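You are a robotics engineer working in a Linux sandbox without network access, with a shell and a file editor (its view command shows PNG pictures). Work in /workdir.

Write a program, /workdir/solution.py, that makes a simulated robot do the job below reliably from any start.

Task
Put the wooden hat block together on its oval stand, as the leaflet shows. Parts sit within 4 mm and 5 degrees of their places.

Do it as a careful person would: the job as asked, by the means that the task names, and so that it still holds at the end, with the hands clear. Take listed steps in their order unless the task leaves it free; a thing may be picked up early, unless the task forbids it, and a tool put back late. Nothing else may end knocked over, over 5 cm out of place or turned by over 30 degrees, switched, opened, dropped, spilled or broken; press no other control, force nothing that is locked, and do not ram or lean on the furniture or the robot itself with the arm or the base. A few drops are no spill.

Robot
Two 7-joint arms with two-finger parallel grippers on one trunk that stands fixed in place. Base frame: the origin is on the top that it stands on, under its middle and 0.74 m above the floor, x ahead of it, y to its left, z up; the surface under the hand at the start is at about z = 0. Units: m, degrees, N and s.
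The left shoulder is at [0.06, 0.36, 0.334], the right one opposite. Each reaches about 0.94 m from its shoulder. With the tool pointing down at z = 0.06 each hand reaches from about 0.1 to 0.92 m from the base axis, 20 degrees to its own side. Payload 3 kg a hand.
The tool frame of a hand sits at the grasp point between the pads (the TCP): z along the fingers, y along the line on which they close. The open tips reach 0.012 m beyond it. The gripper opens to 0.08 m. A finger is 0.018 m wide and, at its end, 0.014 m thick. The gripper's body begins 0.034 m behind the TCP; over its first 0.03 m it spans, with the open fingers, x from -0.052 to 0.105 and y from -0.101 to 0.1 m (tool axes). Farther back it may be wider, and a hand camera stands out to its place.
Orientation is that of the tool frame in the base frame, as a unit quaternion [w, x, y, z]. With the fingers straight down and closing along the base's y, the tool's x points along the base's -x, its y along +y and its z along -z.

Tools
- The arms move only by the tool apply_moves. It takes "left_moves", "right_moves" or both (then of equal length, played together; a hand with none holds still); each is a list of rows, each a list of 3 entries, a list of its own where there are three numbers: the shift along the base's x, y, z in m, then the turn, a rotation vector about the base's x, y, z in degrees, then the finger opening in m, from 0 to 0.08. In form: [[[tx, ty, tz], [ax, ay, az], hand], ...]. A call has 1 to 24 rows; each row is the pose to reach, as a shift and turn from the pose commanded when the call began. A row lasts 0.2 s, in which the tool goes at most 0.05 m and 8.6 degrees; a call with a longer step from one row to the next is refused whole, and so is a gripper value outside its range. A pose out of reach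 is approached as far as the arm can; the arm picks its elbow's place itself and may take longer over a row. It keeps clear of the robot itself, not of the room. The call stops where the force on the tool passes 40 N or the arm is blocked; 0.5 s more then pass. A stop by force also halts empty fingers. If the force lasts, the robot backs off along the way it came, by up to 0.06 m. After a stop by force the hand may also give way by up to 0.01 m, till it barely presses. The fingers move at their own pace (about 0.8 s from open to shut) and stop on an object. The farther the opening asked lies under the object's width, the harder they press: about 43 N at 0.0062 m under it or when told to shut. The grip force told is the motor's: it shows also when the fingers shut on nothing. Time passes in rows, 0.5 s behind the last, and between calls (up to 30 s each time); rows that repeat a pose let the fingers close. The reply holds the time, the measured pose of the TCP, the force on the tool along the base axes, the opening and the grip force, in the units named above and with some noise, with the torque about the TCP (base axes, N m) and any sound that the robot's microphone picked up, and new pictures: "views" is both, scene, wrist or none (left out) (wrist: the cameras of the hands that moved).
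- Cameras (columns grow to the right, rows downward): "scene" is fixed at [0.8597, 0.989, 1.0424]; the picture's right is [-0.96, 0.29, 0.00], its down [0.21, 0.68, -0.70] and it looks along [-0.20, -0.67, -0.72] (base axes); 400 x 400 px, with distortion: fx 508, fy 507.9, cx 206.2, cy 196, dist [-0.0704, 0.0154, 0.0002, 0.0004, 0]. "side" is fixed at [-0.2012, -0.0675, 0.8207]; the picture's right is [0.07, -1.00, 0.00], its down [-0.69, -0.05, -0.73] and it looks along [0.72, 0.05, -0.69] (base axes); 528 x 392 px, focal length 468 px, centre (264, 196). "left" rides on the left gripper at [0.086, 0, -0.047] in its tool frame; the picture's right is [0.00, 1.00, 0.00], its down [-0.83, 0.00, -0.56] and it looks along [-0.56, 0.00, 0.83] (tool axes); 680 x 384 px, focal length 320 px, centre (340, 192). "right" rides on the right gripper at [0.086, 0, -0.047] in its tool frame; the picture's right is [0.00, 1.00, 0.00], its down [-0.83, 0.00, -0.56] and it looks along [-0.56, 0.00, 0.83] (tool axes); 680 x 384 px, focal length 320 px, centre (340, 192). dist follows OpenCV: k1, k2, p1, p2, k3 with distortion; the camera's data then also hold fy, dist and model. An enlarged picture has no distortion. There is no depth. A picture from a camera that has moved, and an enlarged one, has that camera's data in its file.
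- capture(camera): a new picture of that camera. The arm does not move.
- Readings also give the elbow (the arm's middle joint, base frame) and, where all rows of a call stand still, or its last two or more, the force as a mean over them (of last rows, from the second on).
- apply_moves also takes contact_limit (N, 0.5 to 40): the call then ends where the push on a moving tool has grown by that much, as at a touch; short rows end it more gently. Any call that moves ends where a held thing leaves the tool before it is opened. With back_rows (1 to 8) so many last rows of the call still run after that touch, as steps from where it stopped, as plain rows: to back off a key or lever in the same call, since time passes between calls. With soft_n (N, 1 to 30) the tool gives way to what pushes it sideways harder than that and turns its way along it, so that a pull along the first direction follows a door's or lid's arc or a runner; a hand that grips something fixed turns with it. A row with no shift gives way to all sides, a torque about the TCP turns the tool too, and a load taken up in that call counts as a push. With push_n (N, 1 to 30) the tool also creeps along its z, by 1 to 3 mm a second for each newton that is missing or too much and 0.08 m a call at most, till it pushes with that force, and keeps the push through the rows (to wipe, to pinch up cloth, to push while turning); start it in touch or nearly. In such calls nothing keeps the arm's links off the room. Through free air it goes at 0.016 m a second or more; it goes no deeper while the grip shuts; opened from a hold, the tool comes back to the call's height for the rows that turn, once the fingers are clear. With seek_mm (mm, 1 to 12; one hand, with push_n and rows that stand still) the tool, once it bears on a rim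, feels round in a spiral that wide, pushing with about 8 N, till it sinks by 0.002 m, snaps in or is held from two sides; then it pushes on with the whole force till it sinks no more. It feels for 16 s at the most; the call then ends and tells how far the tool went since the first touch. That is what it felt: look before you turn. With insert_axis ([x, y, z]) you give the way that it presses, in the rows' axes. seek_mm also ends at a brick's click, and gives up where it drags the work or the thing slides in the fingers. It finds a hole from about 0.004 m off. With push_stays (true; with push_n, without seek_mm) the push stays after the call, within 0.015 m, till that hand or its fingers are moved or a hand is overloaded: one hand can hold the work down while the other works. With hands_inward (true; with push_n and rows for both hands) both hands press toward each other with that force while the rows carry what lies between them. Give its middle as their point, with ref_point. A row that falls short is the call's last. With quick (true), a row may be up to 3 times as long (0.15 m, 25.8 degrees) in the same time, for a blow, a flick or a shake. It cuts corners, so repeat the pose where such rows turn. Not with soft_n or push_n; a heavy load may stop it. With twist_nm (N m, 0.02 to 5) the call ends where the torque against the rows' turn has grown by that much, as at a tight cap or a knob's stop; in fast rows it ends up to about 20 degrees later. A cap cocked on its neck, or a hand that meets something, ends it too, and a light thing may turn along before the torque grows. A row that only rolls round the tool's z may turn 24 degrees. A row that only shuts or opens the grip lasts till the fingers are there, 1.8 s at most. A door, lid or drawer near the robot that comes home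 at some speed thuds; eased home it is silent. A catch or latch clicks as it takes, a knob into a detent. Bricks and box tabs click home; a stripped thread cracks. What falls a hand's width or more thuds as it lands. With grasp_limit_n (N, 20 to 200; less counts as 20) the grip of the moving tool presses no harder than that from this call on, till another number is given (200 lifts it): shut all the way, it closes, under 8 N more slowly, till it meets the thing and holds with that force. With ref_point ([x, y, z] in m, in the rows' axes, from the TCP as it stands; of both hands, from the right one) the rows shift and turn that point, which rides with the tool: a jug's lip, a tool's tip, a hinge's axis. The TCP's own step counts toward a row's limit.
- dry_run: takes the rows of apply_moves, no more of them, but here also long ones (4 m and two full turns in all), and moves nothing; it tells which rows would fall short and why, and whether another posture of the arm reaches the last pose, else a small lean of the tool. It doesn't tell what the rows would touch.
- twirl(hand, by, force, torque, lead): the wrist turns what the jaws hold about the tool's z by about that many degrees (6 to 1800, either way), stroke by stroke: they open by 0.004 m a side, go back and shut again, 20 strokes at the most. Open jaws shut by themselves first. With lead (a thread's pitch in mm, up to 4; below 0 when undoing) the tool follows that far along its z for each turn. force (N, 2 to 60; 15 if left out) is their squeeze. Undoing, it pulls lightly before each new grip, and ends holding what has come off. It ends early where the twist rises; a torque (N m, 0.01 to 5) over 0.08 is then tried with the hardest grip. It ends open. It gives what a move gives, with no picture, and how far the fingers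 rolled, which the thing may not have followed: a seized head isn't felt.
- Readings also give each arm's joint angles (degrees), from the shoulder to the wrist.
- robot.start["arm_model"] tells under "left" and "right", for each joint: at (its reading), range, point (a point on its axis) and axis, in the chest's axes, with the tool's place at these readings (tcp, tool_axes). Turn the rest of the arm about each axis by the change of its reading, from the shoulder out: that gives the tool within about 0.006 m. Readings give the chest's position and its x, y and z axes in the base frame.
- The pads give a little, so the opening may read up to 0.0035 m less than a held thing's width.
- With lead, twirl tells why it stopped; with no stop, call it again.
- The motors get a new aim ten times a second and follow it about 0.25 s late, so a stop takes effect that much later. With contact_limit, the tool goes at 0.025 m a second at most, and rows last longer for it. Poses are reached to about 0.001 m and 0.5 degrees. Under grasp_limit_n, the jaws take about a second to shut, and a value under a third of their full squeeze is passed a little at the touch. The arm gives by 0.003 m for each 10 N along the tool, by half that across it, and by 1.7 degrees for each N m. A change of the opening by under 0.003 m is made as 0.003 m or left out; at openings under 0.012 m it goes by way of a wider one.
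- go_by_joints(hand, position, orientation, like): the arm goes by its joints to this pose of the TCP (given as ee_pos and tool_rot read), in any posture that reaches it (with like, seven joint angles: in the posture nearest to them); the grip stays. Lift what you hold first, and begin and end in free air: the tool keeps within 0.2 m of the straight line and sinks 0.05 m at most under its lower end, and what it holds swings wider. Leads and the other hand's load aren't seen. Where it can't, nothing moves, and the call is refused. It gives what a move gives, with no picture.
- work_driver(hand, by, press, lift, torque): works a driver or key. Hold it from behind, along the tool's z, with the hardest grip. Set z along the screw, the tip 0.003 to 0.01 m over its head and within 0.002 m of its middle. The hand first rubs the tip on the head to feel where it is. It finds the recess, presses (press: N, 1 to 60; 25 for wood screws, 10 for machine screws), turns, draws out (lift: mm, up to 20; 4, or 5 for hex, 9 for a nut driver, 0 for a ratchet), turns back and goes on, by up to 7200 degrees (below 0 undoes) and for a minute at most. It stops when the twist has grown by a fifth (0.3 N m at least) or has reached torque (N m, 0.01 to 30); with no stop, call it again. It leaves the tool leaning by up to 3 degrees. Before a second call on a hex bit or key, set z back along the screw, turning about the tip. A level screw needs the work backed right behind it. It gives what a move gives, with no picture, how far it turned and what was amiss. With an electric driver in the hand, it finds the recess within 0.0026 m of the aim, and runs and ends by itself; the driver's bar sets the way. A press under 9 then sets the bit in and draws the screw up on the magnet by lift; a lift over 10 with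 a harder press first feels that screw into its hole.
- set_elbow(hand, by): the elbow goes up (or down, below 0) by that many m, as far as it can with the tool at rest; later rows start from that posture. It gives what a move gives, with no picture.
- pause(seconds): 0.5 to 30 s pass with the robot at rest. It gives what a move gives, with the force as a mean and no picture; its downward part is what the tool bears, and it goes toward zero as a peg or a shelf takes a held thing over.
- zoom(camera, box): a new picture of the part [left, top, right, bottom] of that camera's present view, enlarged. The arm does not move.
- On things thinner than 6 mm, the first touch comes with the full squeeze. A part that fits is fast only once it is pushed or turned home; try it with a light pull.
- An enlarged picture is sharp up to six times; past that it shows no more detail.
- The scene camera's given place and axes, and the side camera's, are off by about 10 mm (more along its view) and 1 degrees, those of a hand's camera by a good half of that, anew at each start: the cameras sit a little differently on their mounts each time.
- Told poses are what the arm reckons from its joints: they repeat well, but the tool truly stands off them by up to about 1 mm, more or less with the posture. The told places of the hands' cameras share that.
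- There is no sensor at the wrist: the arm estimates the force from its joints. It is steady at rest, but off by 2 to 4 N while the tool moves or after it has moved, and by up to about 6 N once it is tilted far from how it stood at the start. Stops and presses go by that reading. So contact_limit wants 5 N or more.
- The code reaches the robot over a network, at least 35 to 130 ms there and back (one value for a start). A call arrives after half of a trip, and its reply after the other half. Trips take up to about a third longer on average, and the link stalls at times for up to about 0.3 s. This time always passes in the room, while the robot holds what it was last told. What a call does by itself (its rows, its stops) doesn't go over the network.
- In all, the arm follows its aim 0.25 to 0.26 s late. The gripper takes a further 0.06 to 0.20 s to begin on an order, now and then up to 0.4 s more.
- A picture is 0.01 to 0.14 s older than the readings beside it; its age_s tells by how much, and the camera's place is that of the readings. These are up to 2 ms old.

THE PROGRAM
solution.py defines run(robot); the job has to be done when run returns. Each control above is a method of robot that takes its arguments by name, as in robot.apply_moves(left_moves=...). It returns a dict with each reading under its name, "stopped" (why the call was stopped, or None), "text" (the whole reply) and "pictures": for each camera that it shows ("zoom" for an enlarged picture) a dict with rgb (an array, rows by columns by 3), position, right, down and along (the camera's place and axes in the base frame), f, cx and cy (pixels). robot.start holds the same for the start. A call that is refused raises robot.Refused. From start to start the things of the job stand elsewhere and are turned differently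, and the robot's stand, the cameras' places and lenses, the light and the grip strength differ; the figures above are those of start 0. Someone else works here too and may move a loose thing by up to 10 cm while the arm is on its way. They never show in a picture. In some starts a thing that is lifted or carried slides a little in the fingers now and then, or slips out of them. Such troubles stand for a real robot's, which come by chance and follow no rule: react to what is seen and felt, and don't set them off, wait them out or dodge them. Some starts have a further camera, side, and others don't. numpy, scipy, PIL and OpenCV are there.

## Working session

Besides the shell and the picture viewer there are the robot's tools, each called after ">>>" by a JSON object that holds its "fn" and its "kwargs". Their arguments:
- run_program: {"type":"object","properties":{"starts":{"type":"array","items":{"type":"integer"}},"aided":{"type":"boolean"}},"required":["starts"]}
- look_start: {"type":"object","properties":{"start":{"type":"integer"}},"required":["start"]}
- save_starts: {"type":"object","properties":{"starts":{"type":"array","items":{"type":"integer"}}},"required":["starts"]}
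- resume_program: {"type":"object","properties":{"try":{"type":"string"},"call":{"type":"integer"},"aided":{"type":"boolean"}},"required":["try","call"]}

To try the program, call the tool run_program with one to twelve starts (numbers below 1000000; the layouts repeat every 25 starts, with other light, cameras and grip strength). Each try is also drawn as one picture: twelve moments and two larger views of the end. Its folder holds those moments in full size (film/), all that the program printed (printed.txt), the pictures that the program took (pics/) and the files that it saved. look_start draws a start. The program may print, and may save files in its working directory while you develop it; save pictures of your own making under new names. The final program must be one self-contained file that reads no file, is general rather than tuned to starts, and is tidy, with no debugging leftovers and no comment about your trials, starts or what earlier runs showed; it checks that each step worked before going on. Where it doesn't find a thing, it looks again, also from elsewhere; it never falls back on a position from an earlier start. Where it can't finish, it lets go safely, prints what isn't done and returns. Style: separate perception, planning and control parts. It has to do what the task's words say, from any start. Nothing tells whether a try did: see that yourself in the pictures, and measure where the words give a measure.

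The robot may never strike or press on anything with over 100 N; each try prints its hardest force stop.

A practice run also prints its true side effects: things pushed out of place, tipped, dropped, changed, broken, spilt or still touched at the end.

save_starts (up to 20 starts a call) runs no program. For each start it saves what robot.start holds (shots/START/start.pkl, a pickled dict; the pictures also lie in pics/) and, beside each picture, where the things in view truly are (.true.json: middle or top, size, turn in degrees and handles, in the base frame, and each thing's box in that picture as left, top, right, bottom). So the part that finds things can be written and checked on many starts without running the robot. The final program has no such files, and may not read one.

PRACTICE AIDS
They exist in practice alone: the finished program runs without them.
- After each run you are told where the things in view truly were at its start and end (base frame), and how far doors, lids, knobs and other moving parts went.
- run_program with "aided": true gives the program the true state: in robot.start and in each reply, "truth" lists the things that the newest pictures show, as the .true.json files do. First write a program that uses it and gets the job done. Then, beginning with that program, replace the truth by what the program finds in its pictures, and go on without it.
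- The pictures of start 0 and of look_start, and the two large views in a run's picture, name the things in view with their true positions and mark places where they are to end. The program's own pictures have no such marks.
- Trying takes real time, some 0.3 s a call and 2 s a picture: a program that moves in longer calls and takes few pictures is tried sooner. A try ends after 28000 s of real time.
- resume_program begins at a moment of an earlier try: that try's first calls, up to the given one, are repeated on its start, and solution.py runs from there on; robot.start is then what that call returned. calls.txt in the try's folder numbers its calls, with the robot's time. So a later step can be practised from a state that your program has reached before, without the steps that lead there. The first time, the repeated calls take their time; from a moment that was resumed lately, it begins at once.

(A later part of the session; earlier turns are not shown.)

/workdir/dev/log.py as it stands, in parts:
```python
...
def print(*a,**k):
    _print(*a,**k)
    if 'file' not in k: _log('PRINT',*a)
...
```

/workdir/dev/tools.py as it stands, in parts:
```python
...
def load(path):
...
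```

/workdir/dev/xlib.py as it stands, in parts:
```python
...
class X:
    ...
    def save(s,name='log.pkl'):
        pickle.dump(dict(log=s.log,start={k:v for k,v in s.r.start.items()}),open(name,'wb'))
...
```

View /workdir/runs/071_start158/film.png

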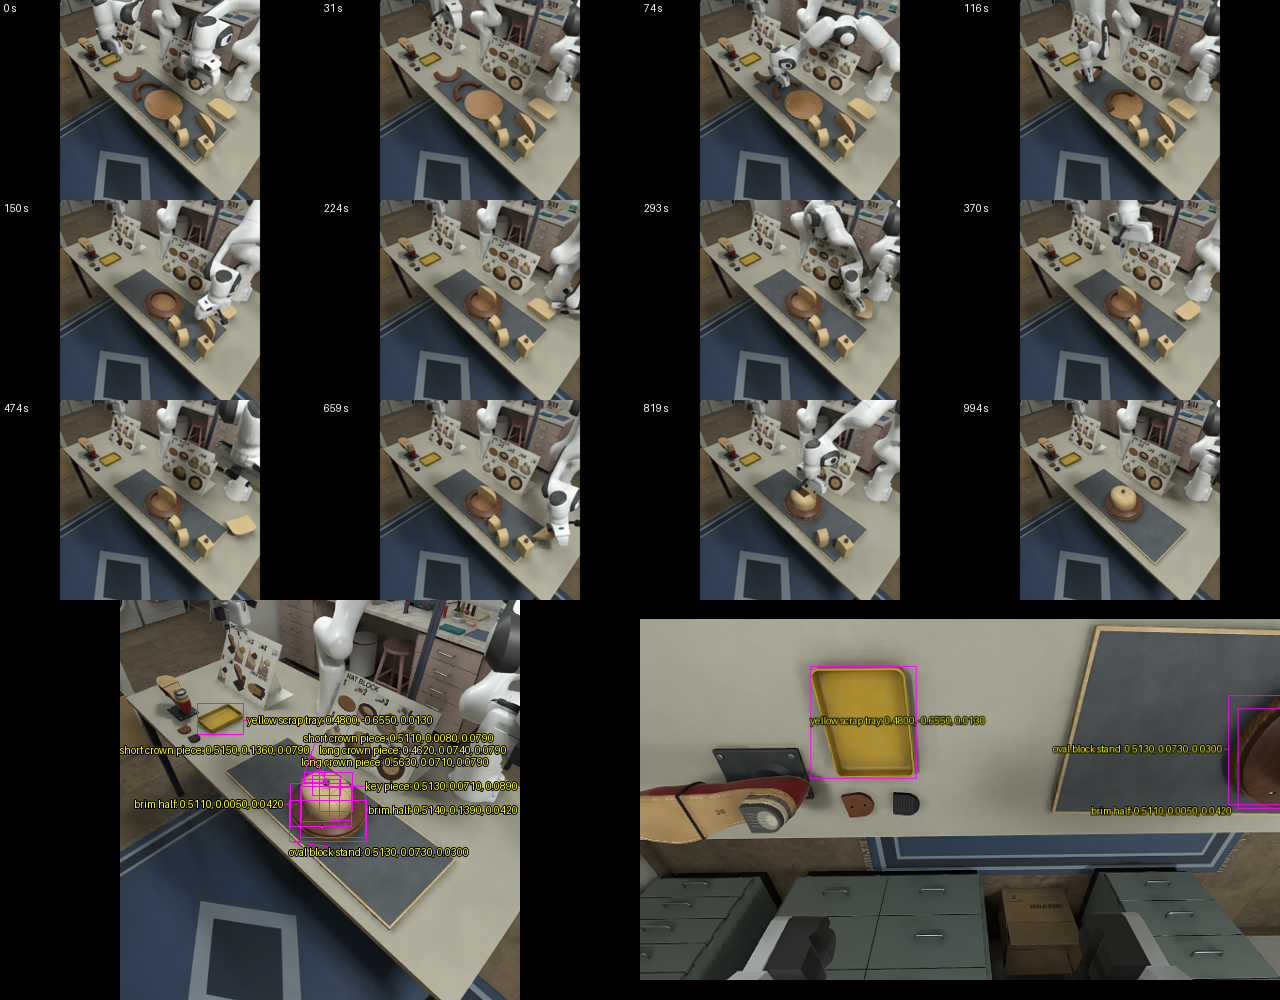

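```bash
cd /workdir; python3 -c "
from PIL import Image, ImageDraw
for name,ss in (('a',range(152,156)),('b',range(156,160)),('c',range(160,162))):
    ss=list(ss)
    W=Image.new('RGB',(1640,1230 if len(ss)>2 else 615))
    for i,s in enumerate(ss):
        im=Image.open(f'runs/071_start{s}/film.png').convert('RGB').crop((115,640,525,945)).resize((820,610),Image.LANCZOS)
        ImageDraw.Draw(im).text((5,5),str(s),fill=(255,0,0))
        W.paste(im,((i%2)*820,(i//2)*615))
    W.save(f'dev/ends_{name}.png')
"; grep -h "Setback" runs/068_start*/printed.txt | sort | uniq -c; for s in 143 147 148 149 150 151; do echo == $s; cat runs/068_start$s/printed.txt; done
```

```text
      3 Setback: the brim half slipped out of the fingers
      2 Setback: the short crown piece slid in the fingers
== 143
The hat block is put together.
== 147
The hat block is put together.
== 148
The hat block is put together.
== 149
The hat block is put together.
== 150
Setback: the short crown piece slid in the fingers
Setback: the short crown piece slid in the fingers
The hat block is put together.
== 151
Setback: the brim half slipped out of the fingers
Setback: the brim half slipped out of the fingers
Setback: the brim half slipped out of the fingers
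The hat block is put together.
```

View /workdir/dev/ends_a.png

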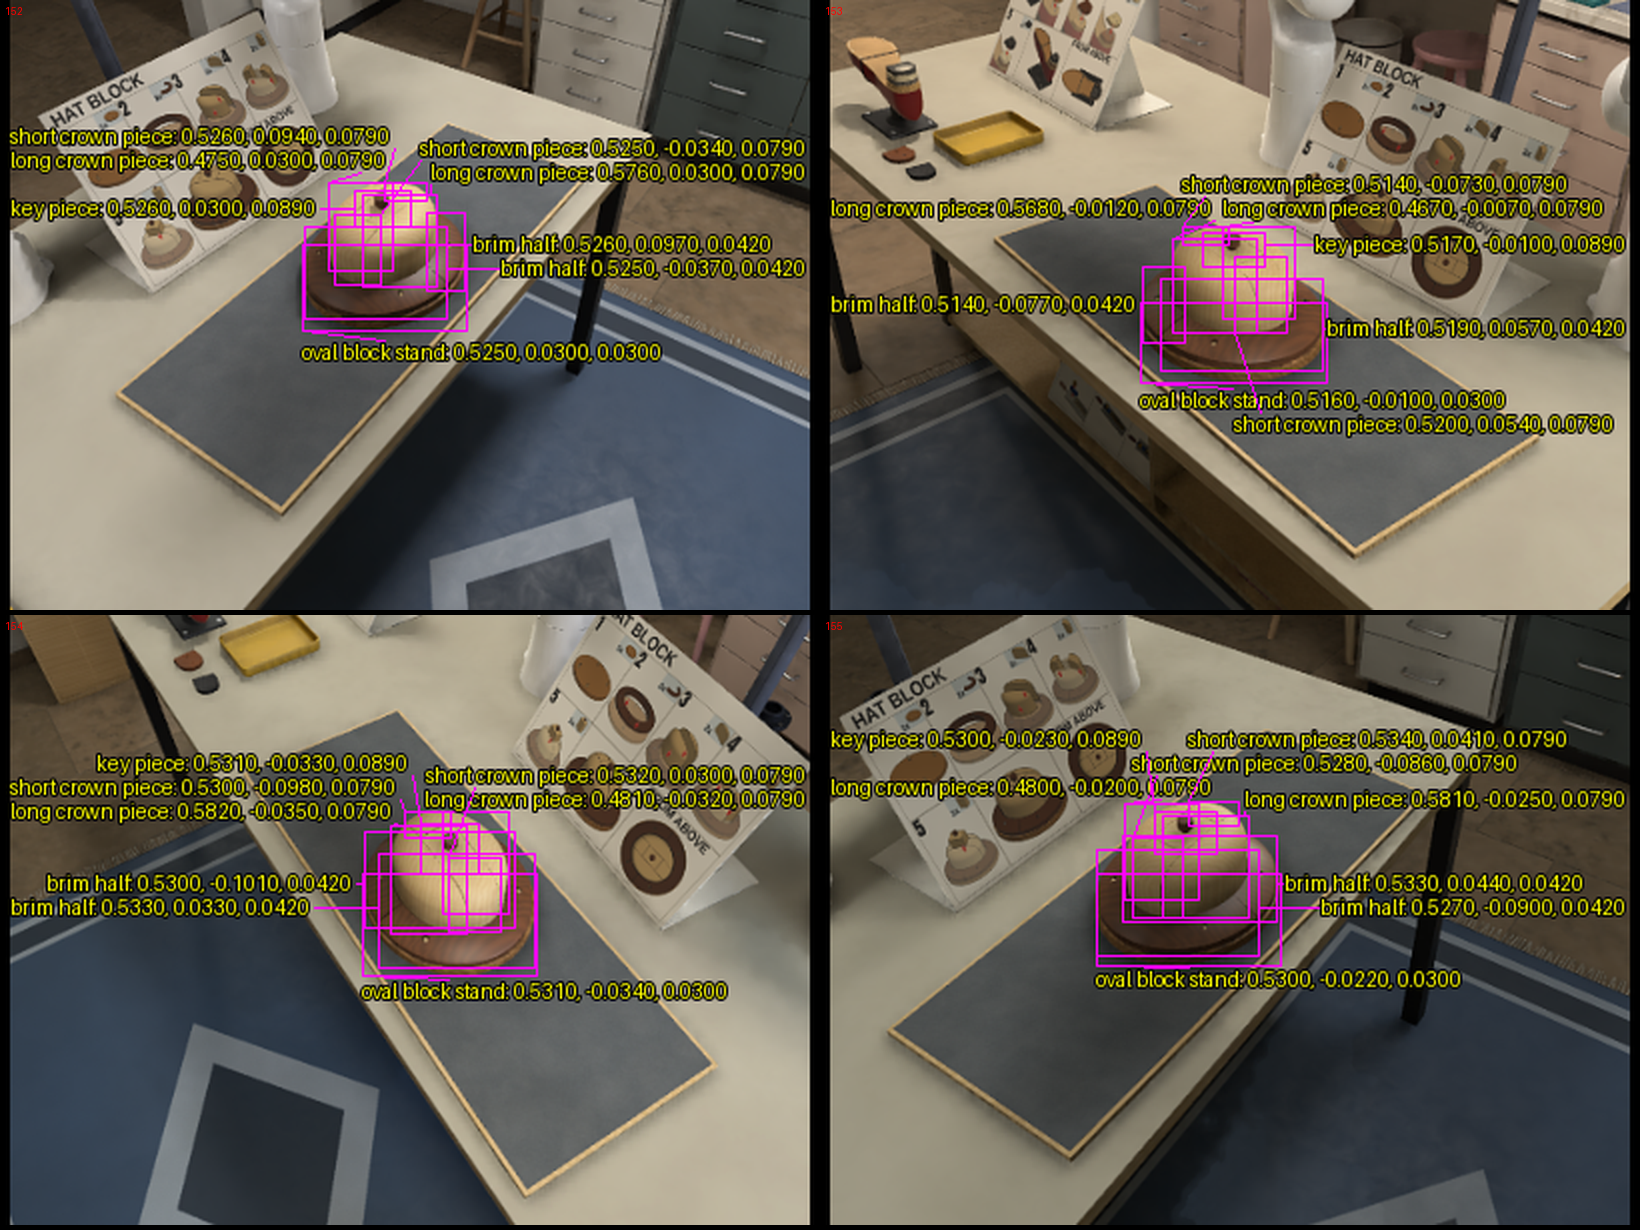

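View /workdir/dev/ends_b.png

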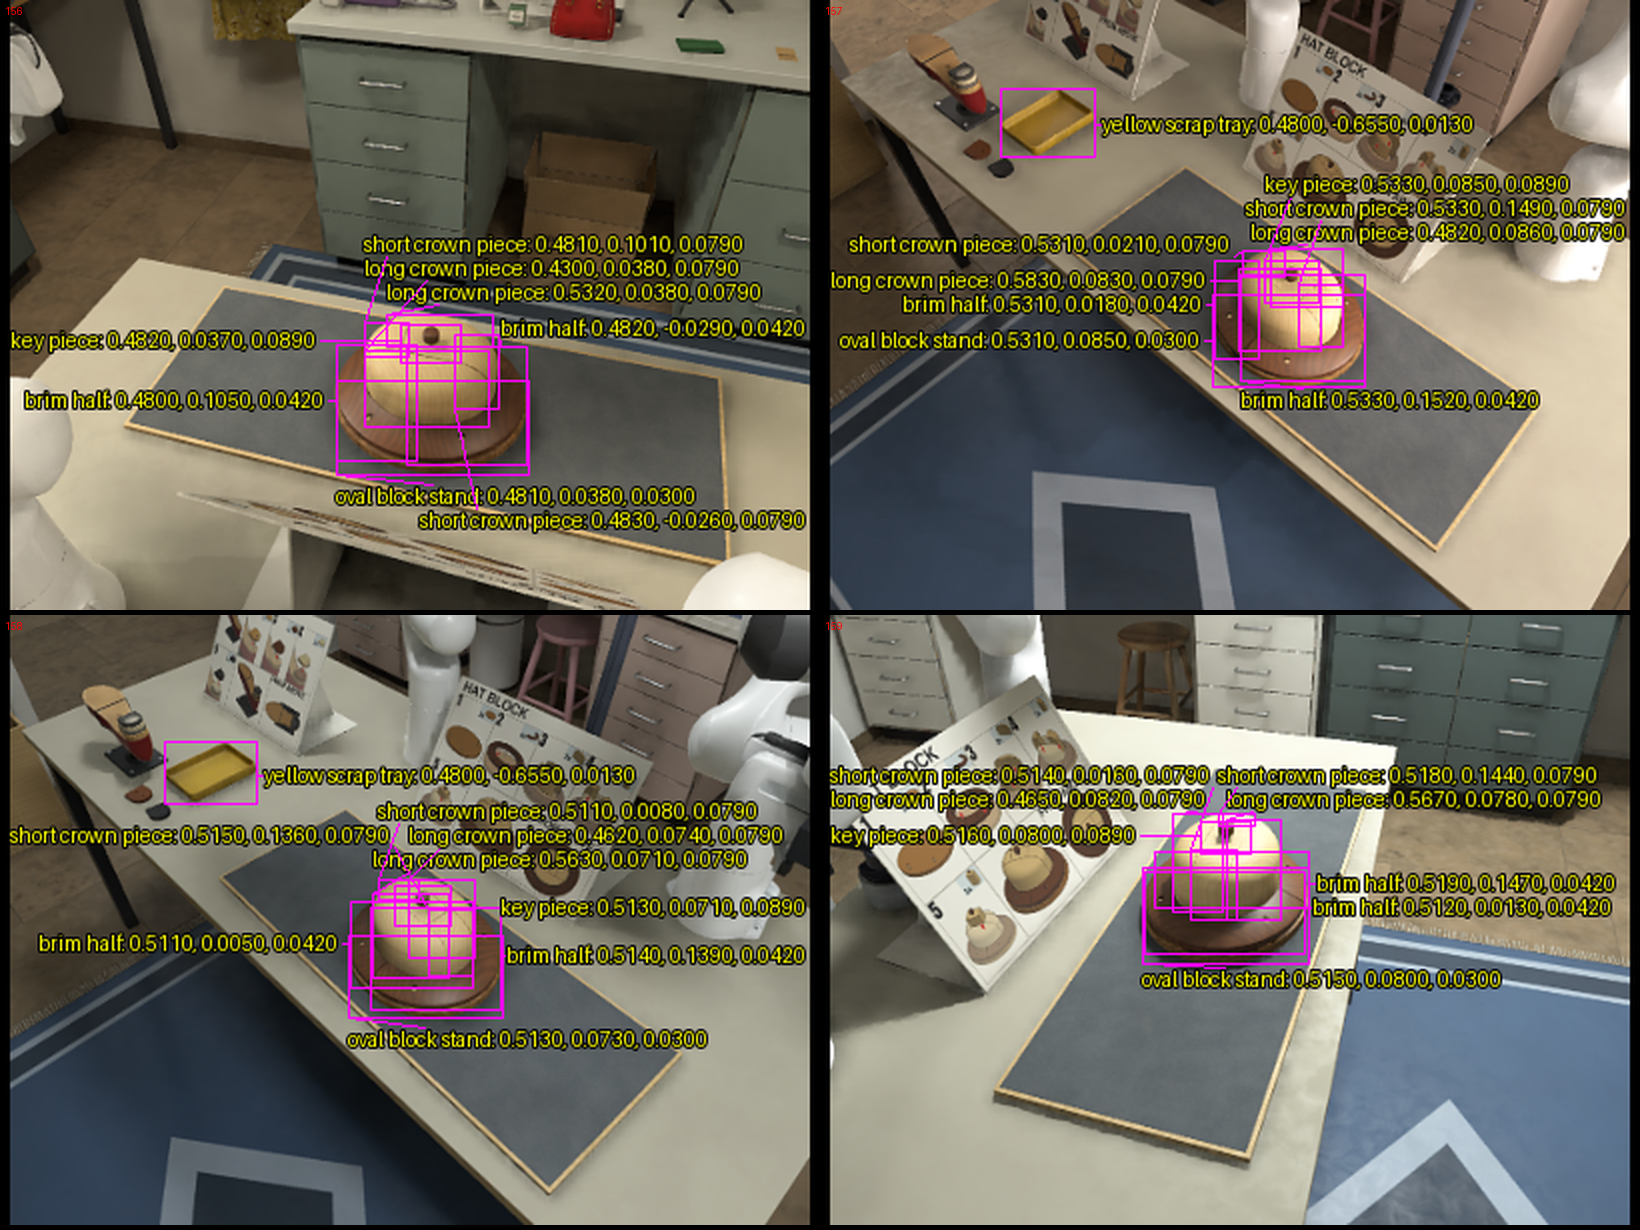

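View /workdir/dev/ends_c.png

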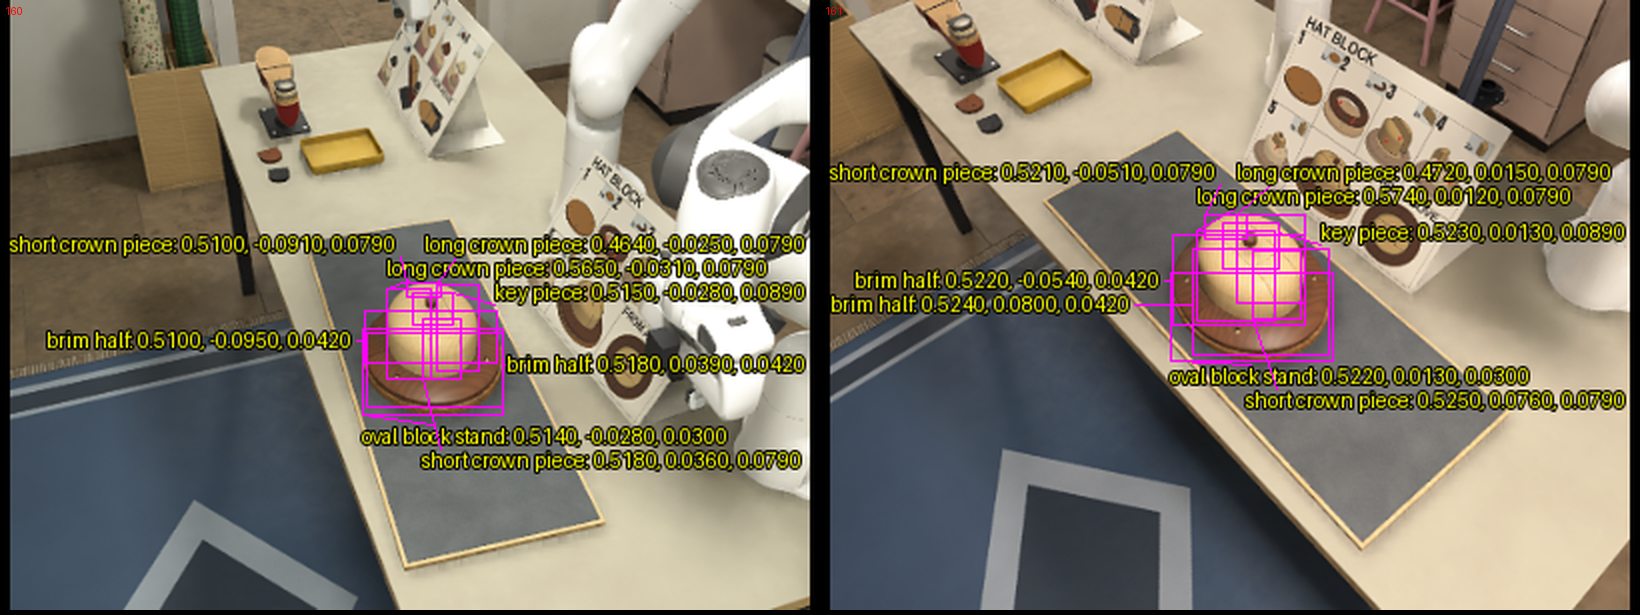

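>>> {"fn": "save_starts", "kwargs": {"starts": [152,153,154,155,156,157,158,159,160,161]}}

```text
shots/152: start.pkl, pics/000_scene.true.json, pics/000_right.true.json, pics/000_left.true.json, pics/000_side.true.json
shots/153: start.pkl, pics/000_scene.true.json, pics/000_right.true.json, pics/000_left.true.json, pics/000_side.true.json
shots/154: start.pkl, pics/000_scene.true.json, pics/000_right.true.json, pics/000_left.true.json, pics/000_side.true.json
shots/155: start.pkl, pics/000_scene.true.json, pics/000_right.true.json, pics/000_left.true.json, pics/000_side.true.json
shots/156: start.pkl, pics/000_scene.true.json, pics/000_right.true.json, pics/000_left.true.json, pics/000_side.true.json
shots/157: start.pkl, pics/000_scene.true.json, pics/000_right.true.json, pics/000_left.true.json, pics/000_side.true.json
shots/158: start.pkl, pics/000_scene.true.json, pics/000_right.true.json, pics/000_left.true.json, pics/000_side.true.json
shots/159: start.pkl, pics/000_scene.true.json, pics/000_right.true.json, pics/000_left.true.json, pics/000_side.true.json
shots/160: start.pkl, pics/000_scene.true.json, pics/000_right.true.json, pics/000_left.true.json, pics/000_side.true.json
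shots/161: start.pkl, pics/000_scene.true.json, pics/000_right.true.json, pics/000_left.true.json, pics/000_side.true.json
```

```bash
cd /workdir; python3 - <<'E'
import json
d=json.load(open('shots/152/pics/000_scene.true.json'))
print(json.dumps(d)[:900])
E
```

```text
{"time_s": 0.0, "things": [{"name": "oval block stand", "centre": [0.525, 0.03, 0.03], "size": [0.274, 0.244, 0.037], "yaw": 90.0, "tilt": 0, "foot_top_z": [0.011, 0.048], "box": [146, 144, 228, 204]}, {"name": "brim half", "centre": [0.525, -0.179, 0.026], "size": [0.132, 0.236, 0.03], "yaw": -90.0, "tilt": 0, "foot_top_z": [0.011, 0.041], "box": [115, 182, 190, 235]}, {"name": "brim half", "centre": [0.572, -0.394, 0.025], "size": [0.132, 0.236, 0.03], "yaw": 111.0, "tilt": 5, "foot_top_z": [0.0, 0.05], "box": [44, 251, 139, 313]}, {"name": "long crown piece", "centre": [0.394, 0.27, 0.063], "size": [0.169, 0.05, 0.104], "yaw": -115.0, "tilt": 0, "foot_top_z": [0.011, 0.115], "box": [173, 92, 215, 129]}, {"name": "long crown piece", "centre": [0.51, 0.305, 0.063], "size": [0.169, 0.05, 0.104], "yaw": 88.0, "tilt": 0, "foot_top_z": [0.011, 0.115], "box": [219, 99, 250, 143]}, {"name": "
```

```bash
cd /workdir; python3 - <<'E'
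import json, numpy as np
# stand, brim x2, long x2, short x2, key (mm), read from the end views; heights there: 42 / 79 / 79 / 89 in every try
D={
152:[(525,30),(526,97),(525,-37),(475,30),(576,30),(526,94),(525,-34),(526,30)],
153:[(516,-10),(514,-77),(519,57),(568,-12),(467,-7),(514,-73),(520,54),(517,-10)],
154:[(531,-34),(530,-101),(533,33),(582,-35),(481,-32),(530,-98),(532,30),(531,-33)],
155:[(530,-22),(533,44),(527,-90),(480,-20),(581,-25),(534,41),(528,-86),(530,-23)],
156:[(481,38),(482,-29),(480,105),(430,38),(532,38),(481,101),(483,-26),(482,37)],
157:[(531,85),(531,18),(533,152),(583,83),(482,86),(531,21),(533,149),(533,85)],
158:[(513,73),(511,5),(514,139),(462,74),(563,71),(515,136),(511,8),(513,71)],
159:[(515,80),(519,147),(512,13),(465,82),(567,78),(514,16),(518,144),(516,80)],
160:[(514,-28),(510,-95),(518,39),(464,-25),(565,-31),(510,-91),(518,36),(515,-28)],
161:[(522,13),(522,-54),(524,80),(472,15),(574,12),(521,-51),(525,76),(523,13)]}
seats=[(67,0),(67,0),(0,50),(0,50),(63,0),(63,0),(0,0)]
for s,P in D.items():
    st=[t for t in json.load(open(f'shots/{s}/pics/000_scene.true.json'))['things'] if 'stand' in t['name'] and 'oval' in t['name']][0]
    a=np.radians(st['yaw']); R=np.array([[np.cos(a),-np.sin(a)],[np.sin(a),np.cos(a)]])
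    c=np.array(P[0],float)
    e=[min(np.linalg.norm(np.array(p)-c-k*R@np.array(q)) for k in (1,-1)) for p,q in zip(P[1:],seats)]
    print(s,st['yaw'],'stand moved',round(np.linalg.norm(c-1e3*np.array(st['centre'][:2])),1),np.round(e,1),'max',round(max(e),1))
E
```

```text
152 90.0 stand moved 0.0 [1.  0.  0.  1.  1.4 1.  1. ] max 1.4
153 88.0 stand moved 0.0 [0.3 0.7 2.  1.6 0.2 2.1 1. ] max 2.1
154 89.0 stand moved 0.0 [0.2 0.8 1.  1.1 1.  1.  1. ] max 1.1
155 87.0 stand moved 0.0 [1.  1.2 0.6 1.1 0.7 1.7 1. ] max 1.7
156 91.0 stand moved 1.0 [0.2 0.2 1.3 1.3 1.1 1.4 1.4] max 1.4
157 90.0 stand moved 0.0 [0.  2.  2.8 1.4 1.  2.2 2. ] max 2.8
158 89.0 stand moved 1.0 [1.3 1.  1.  1.1 0.9 2.2 2. ] max 2.2
159 87.0 stand moved 0.0 [0.5 0.5 0.6 2.2 2.5 1.1 1. ] max 2.5
160 86.0 stand moved 1.0 [0.7 0.7 0.5 1.2 0.4 1.2 1. ] max 1.2
161 89.0 stand moved 1.0 [1.2 0.8 1.1 2.  1.  1.9 1. ] max 2.0
```

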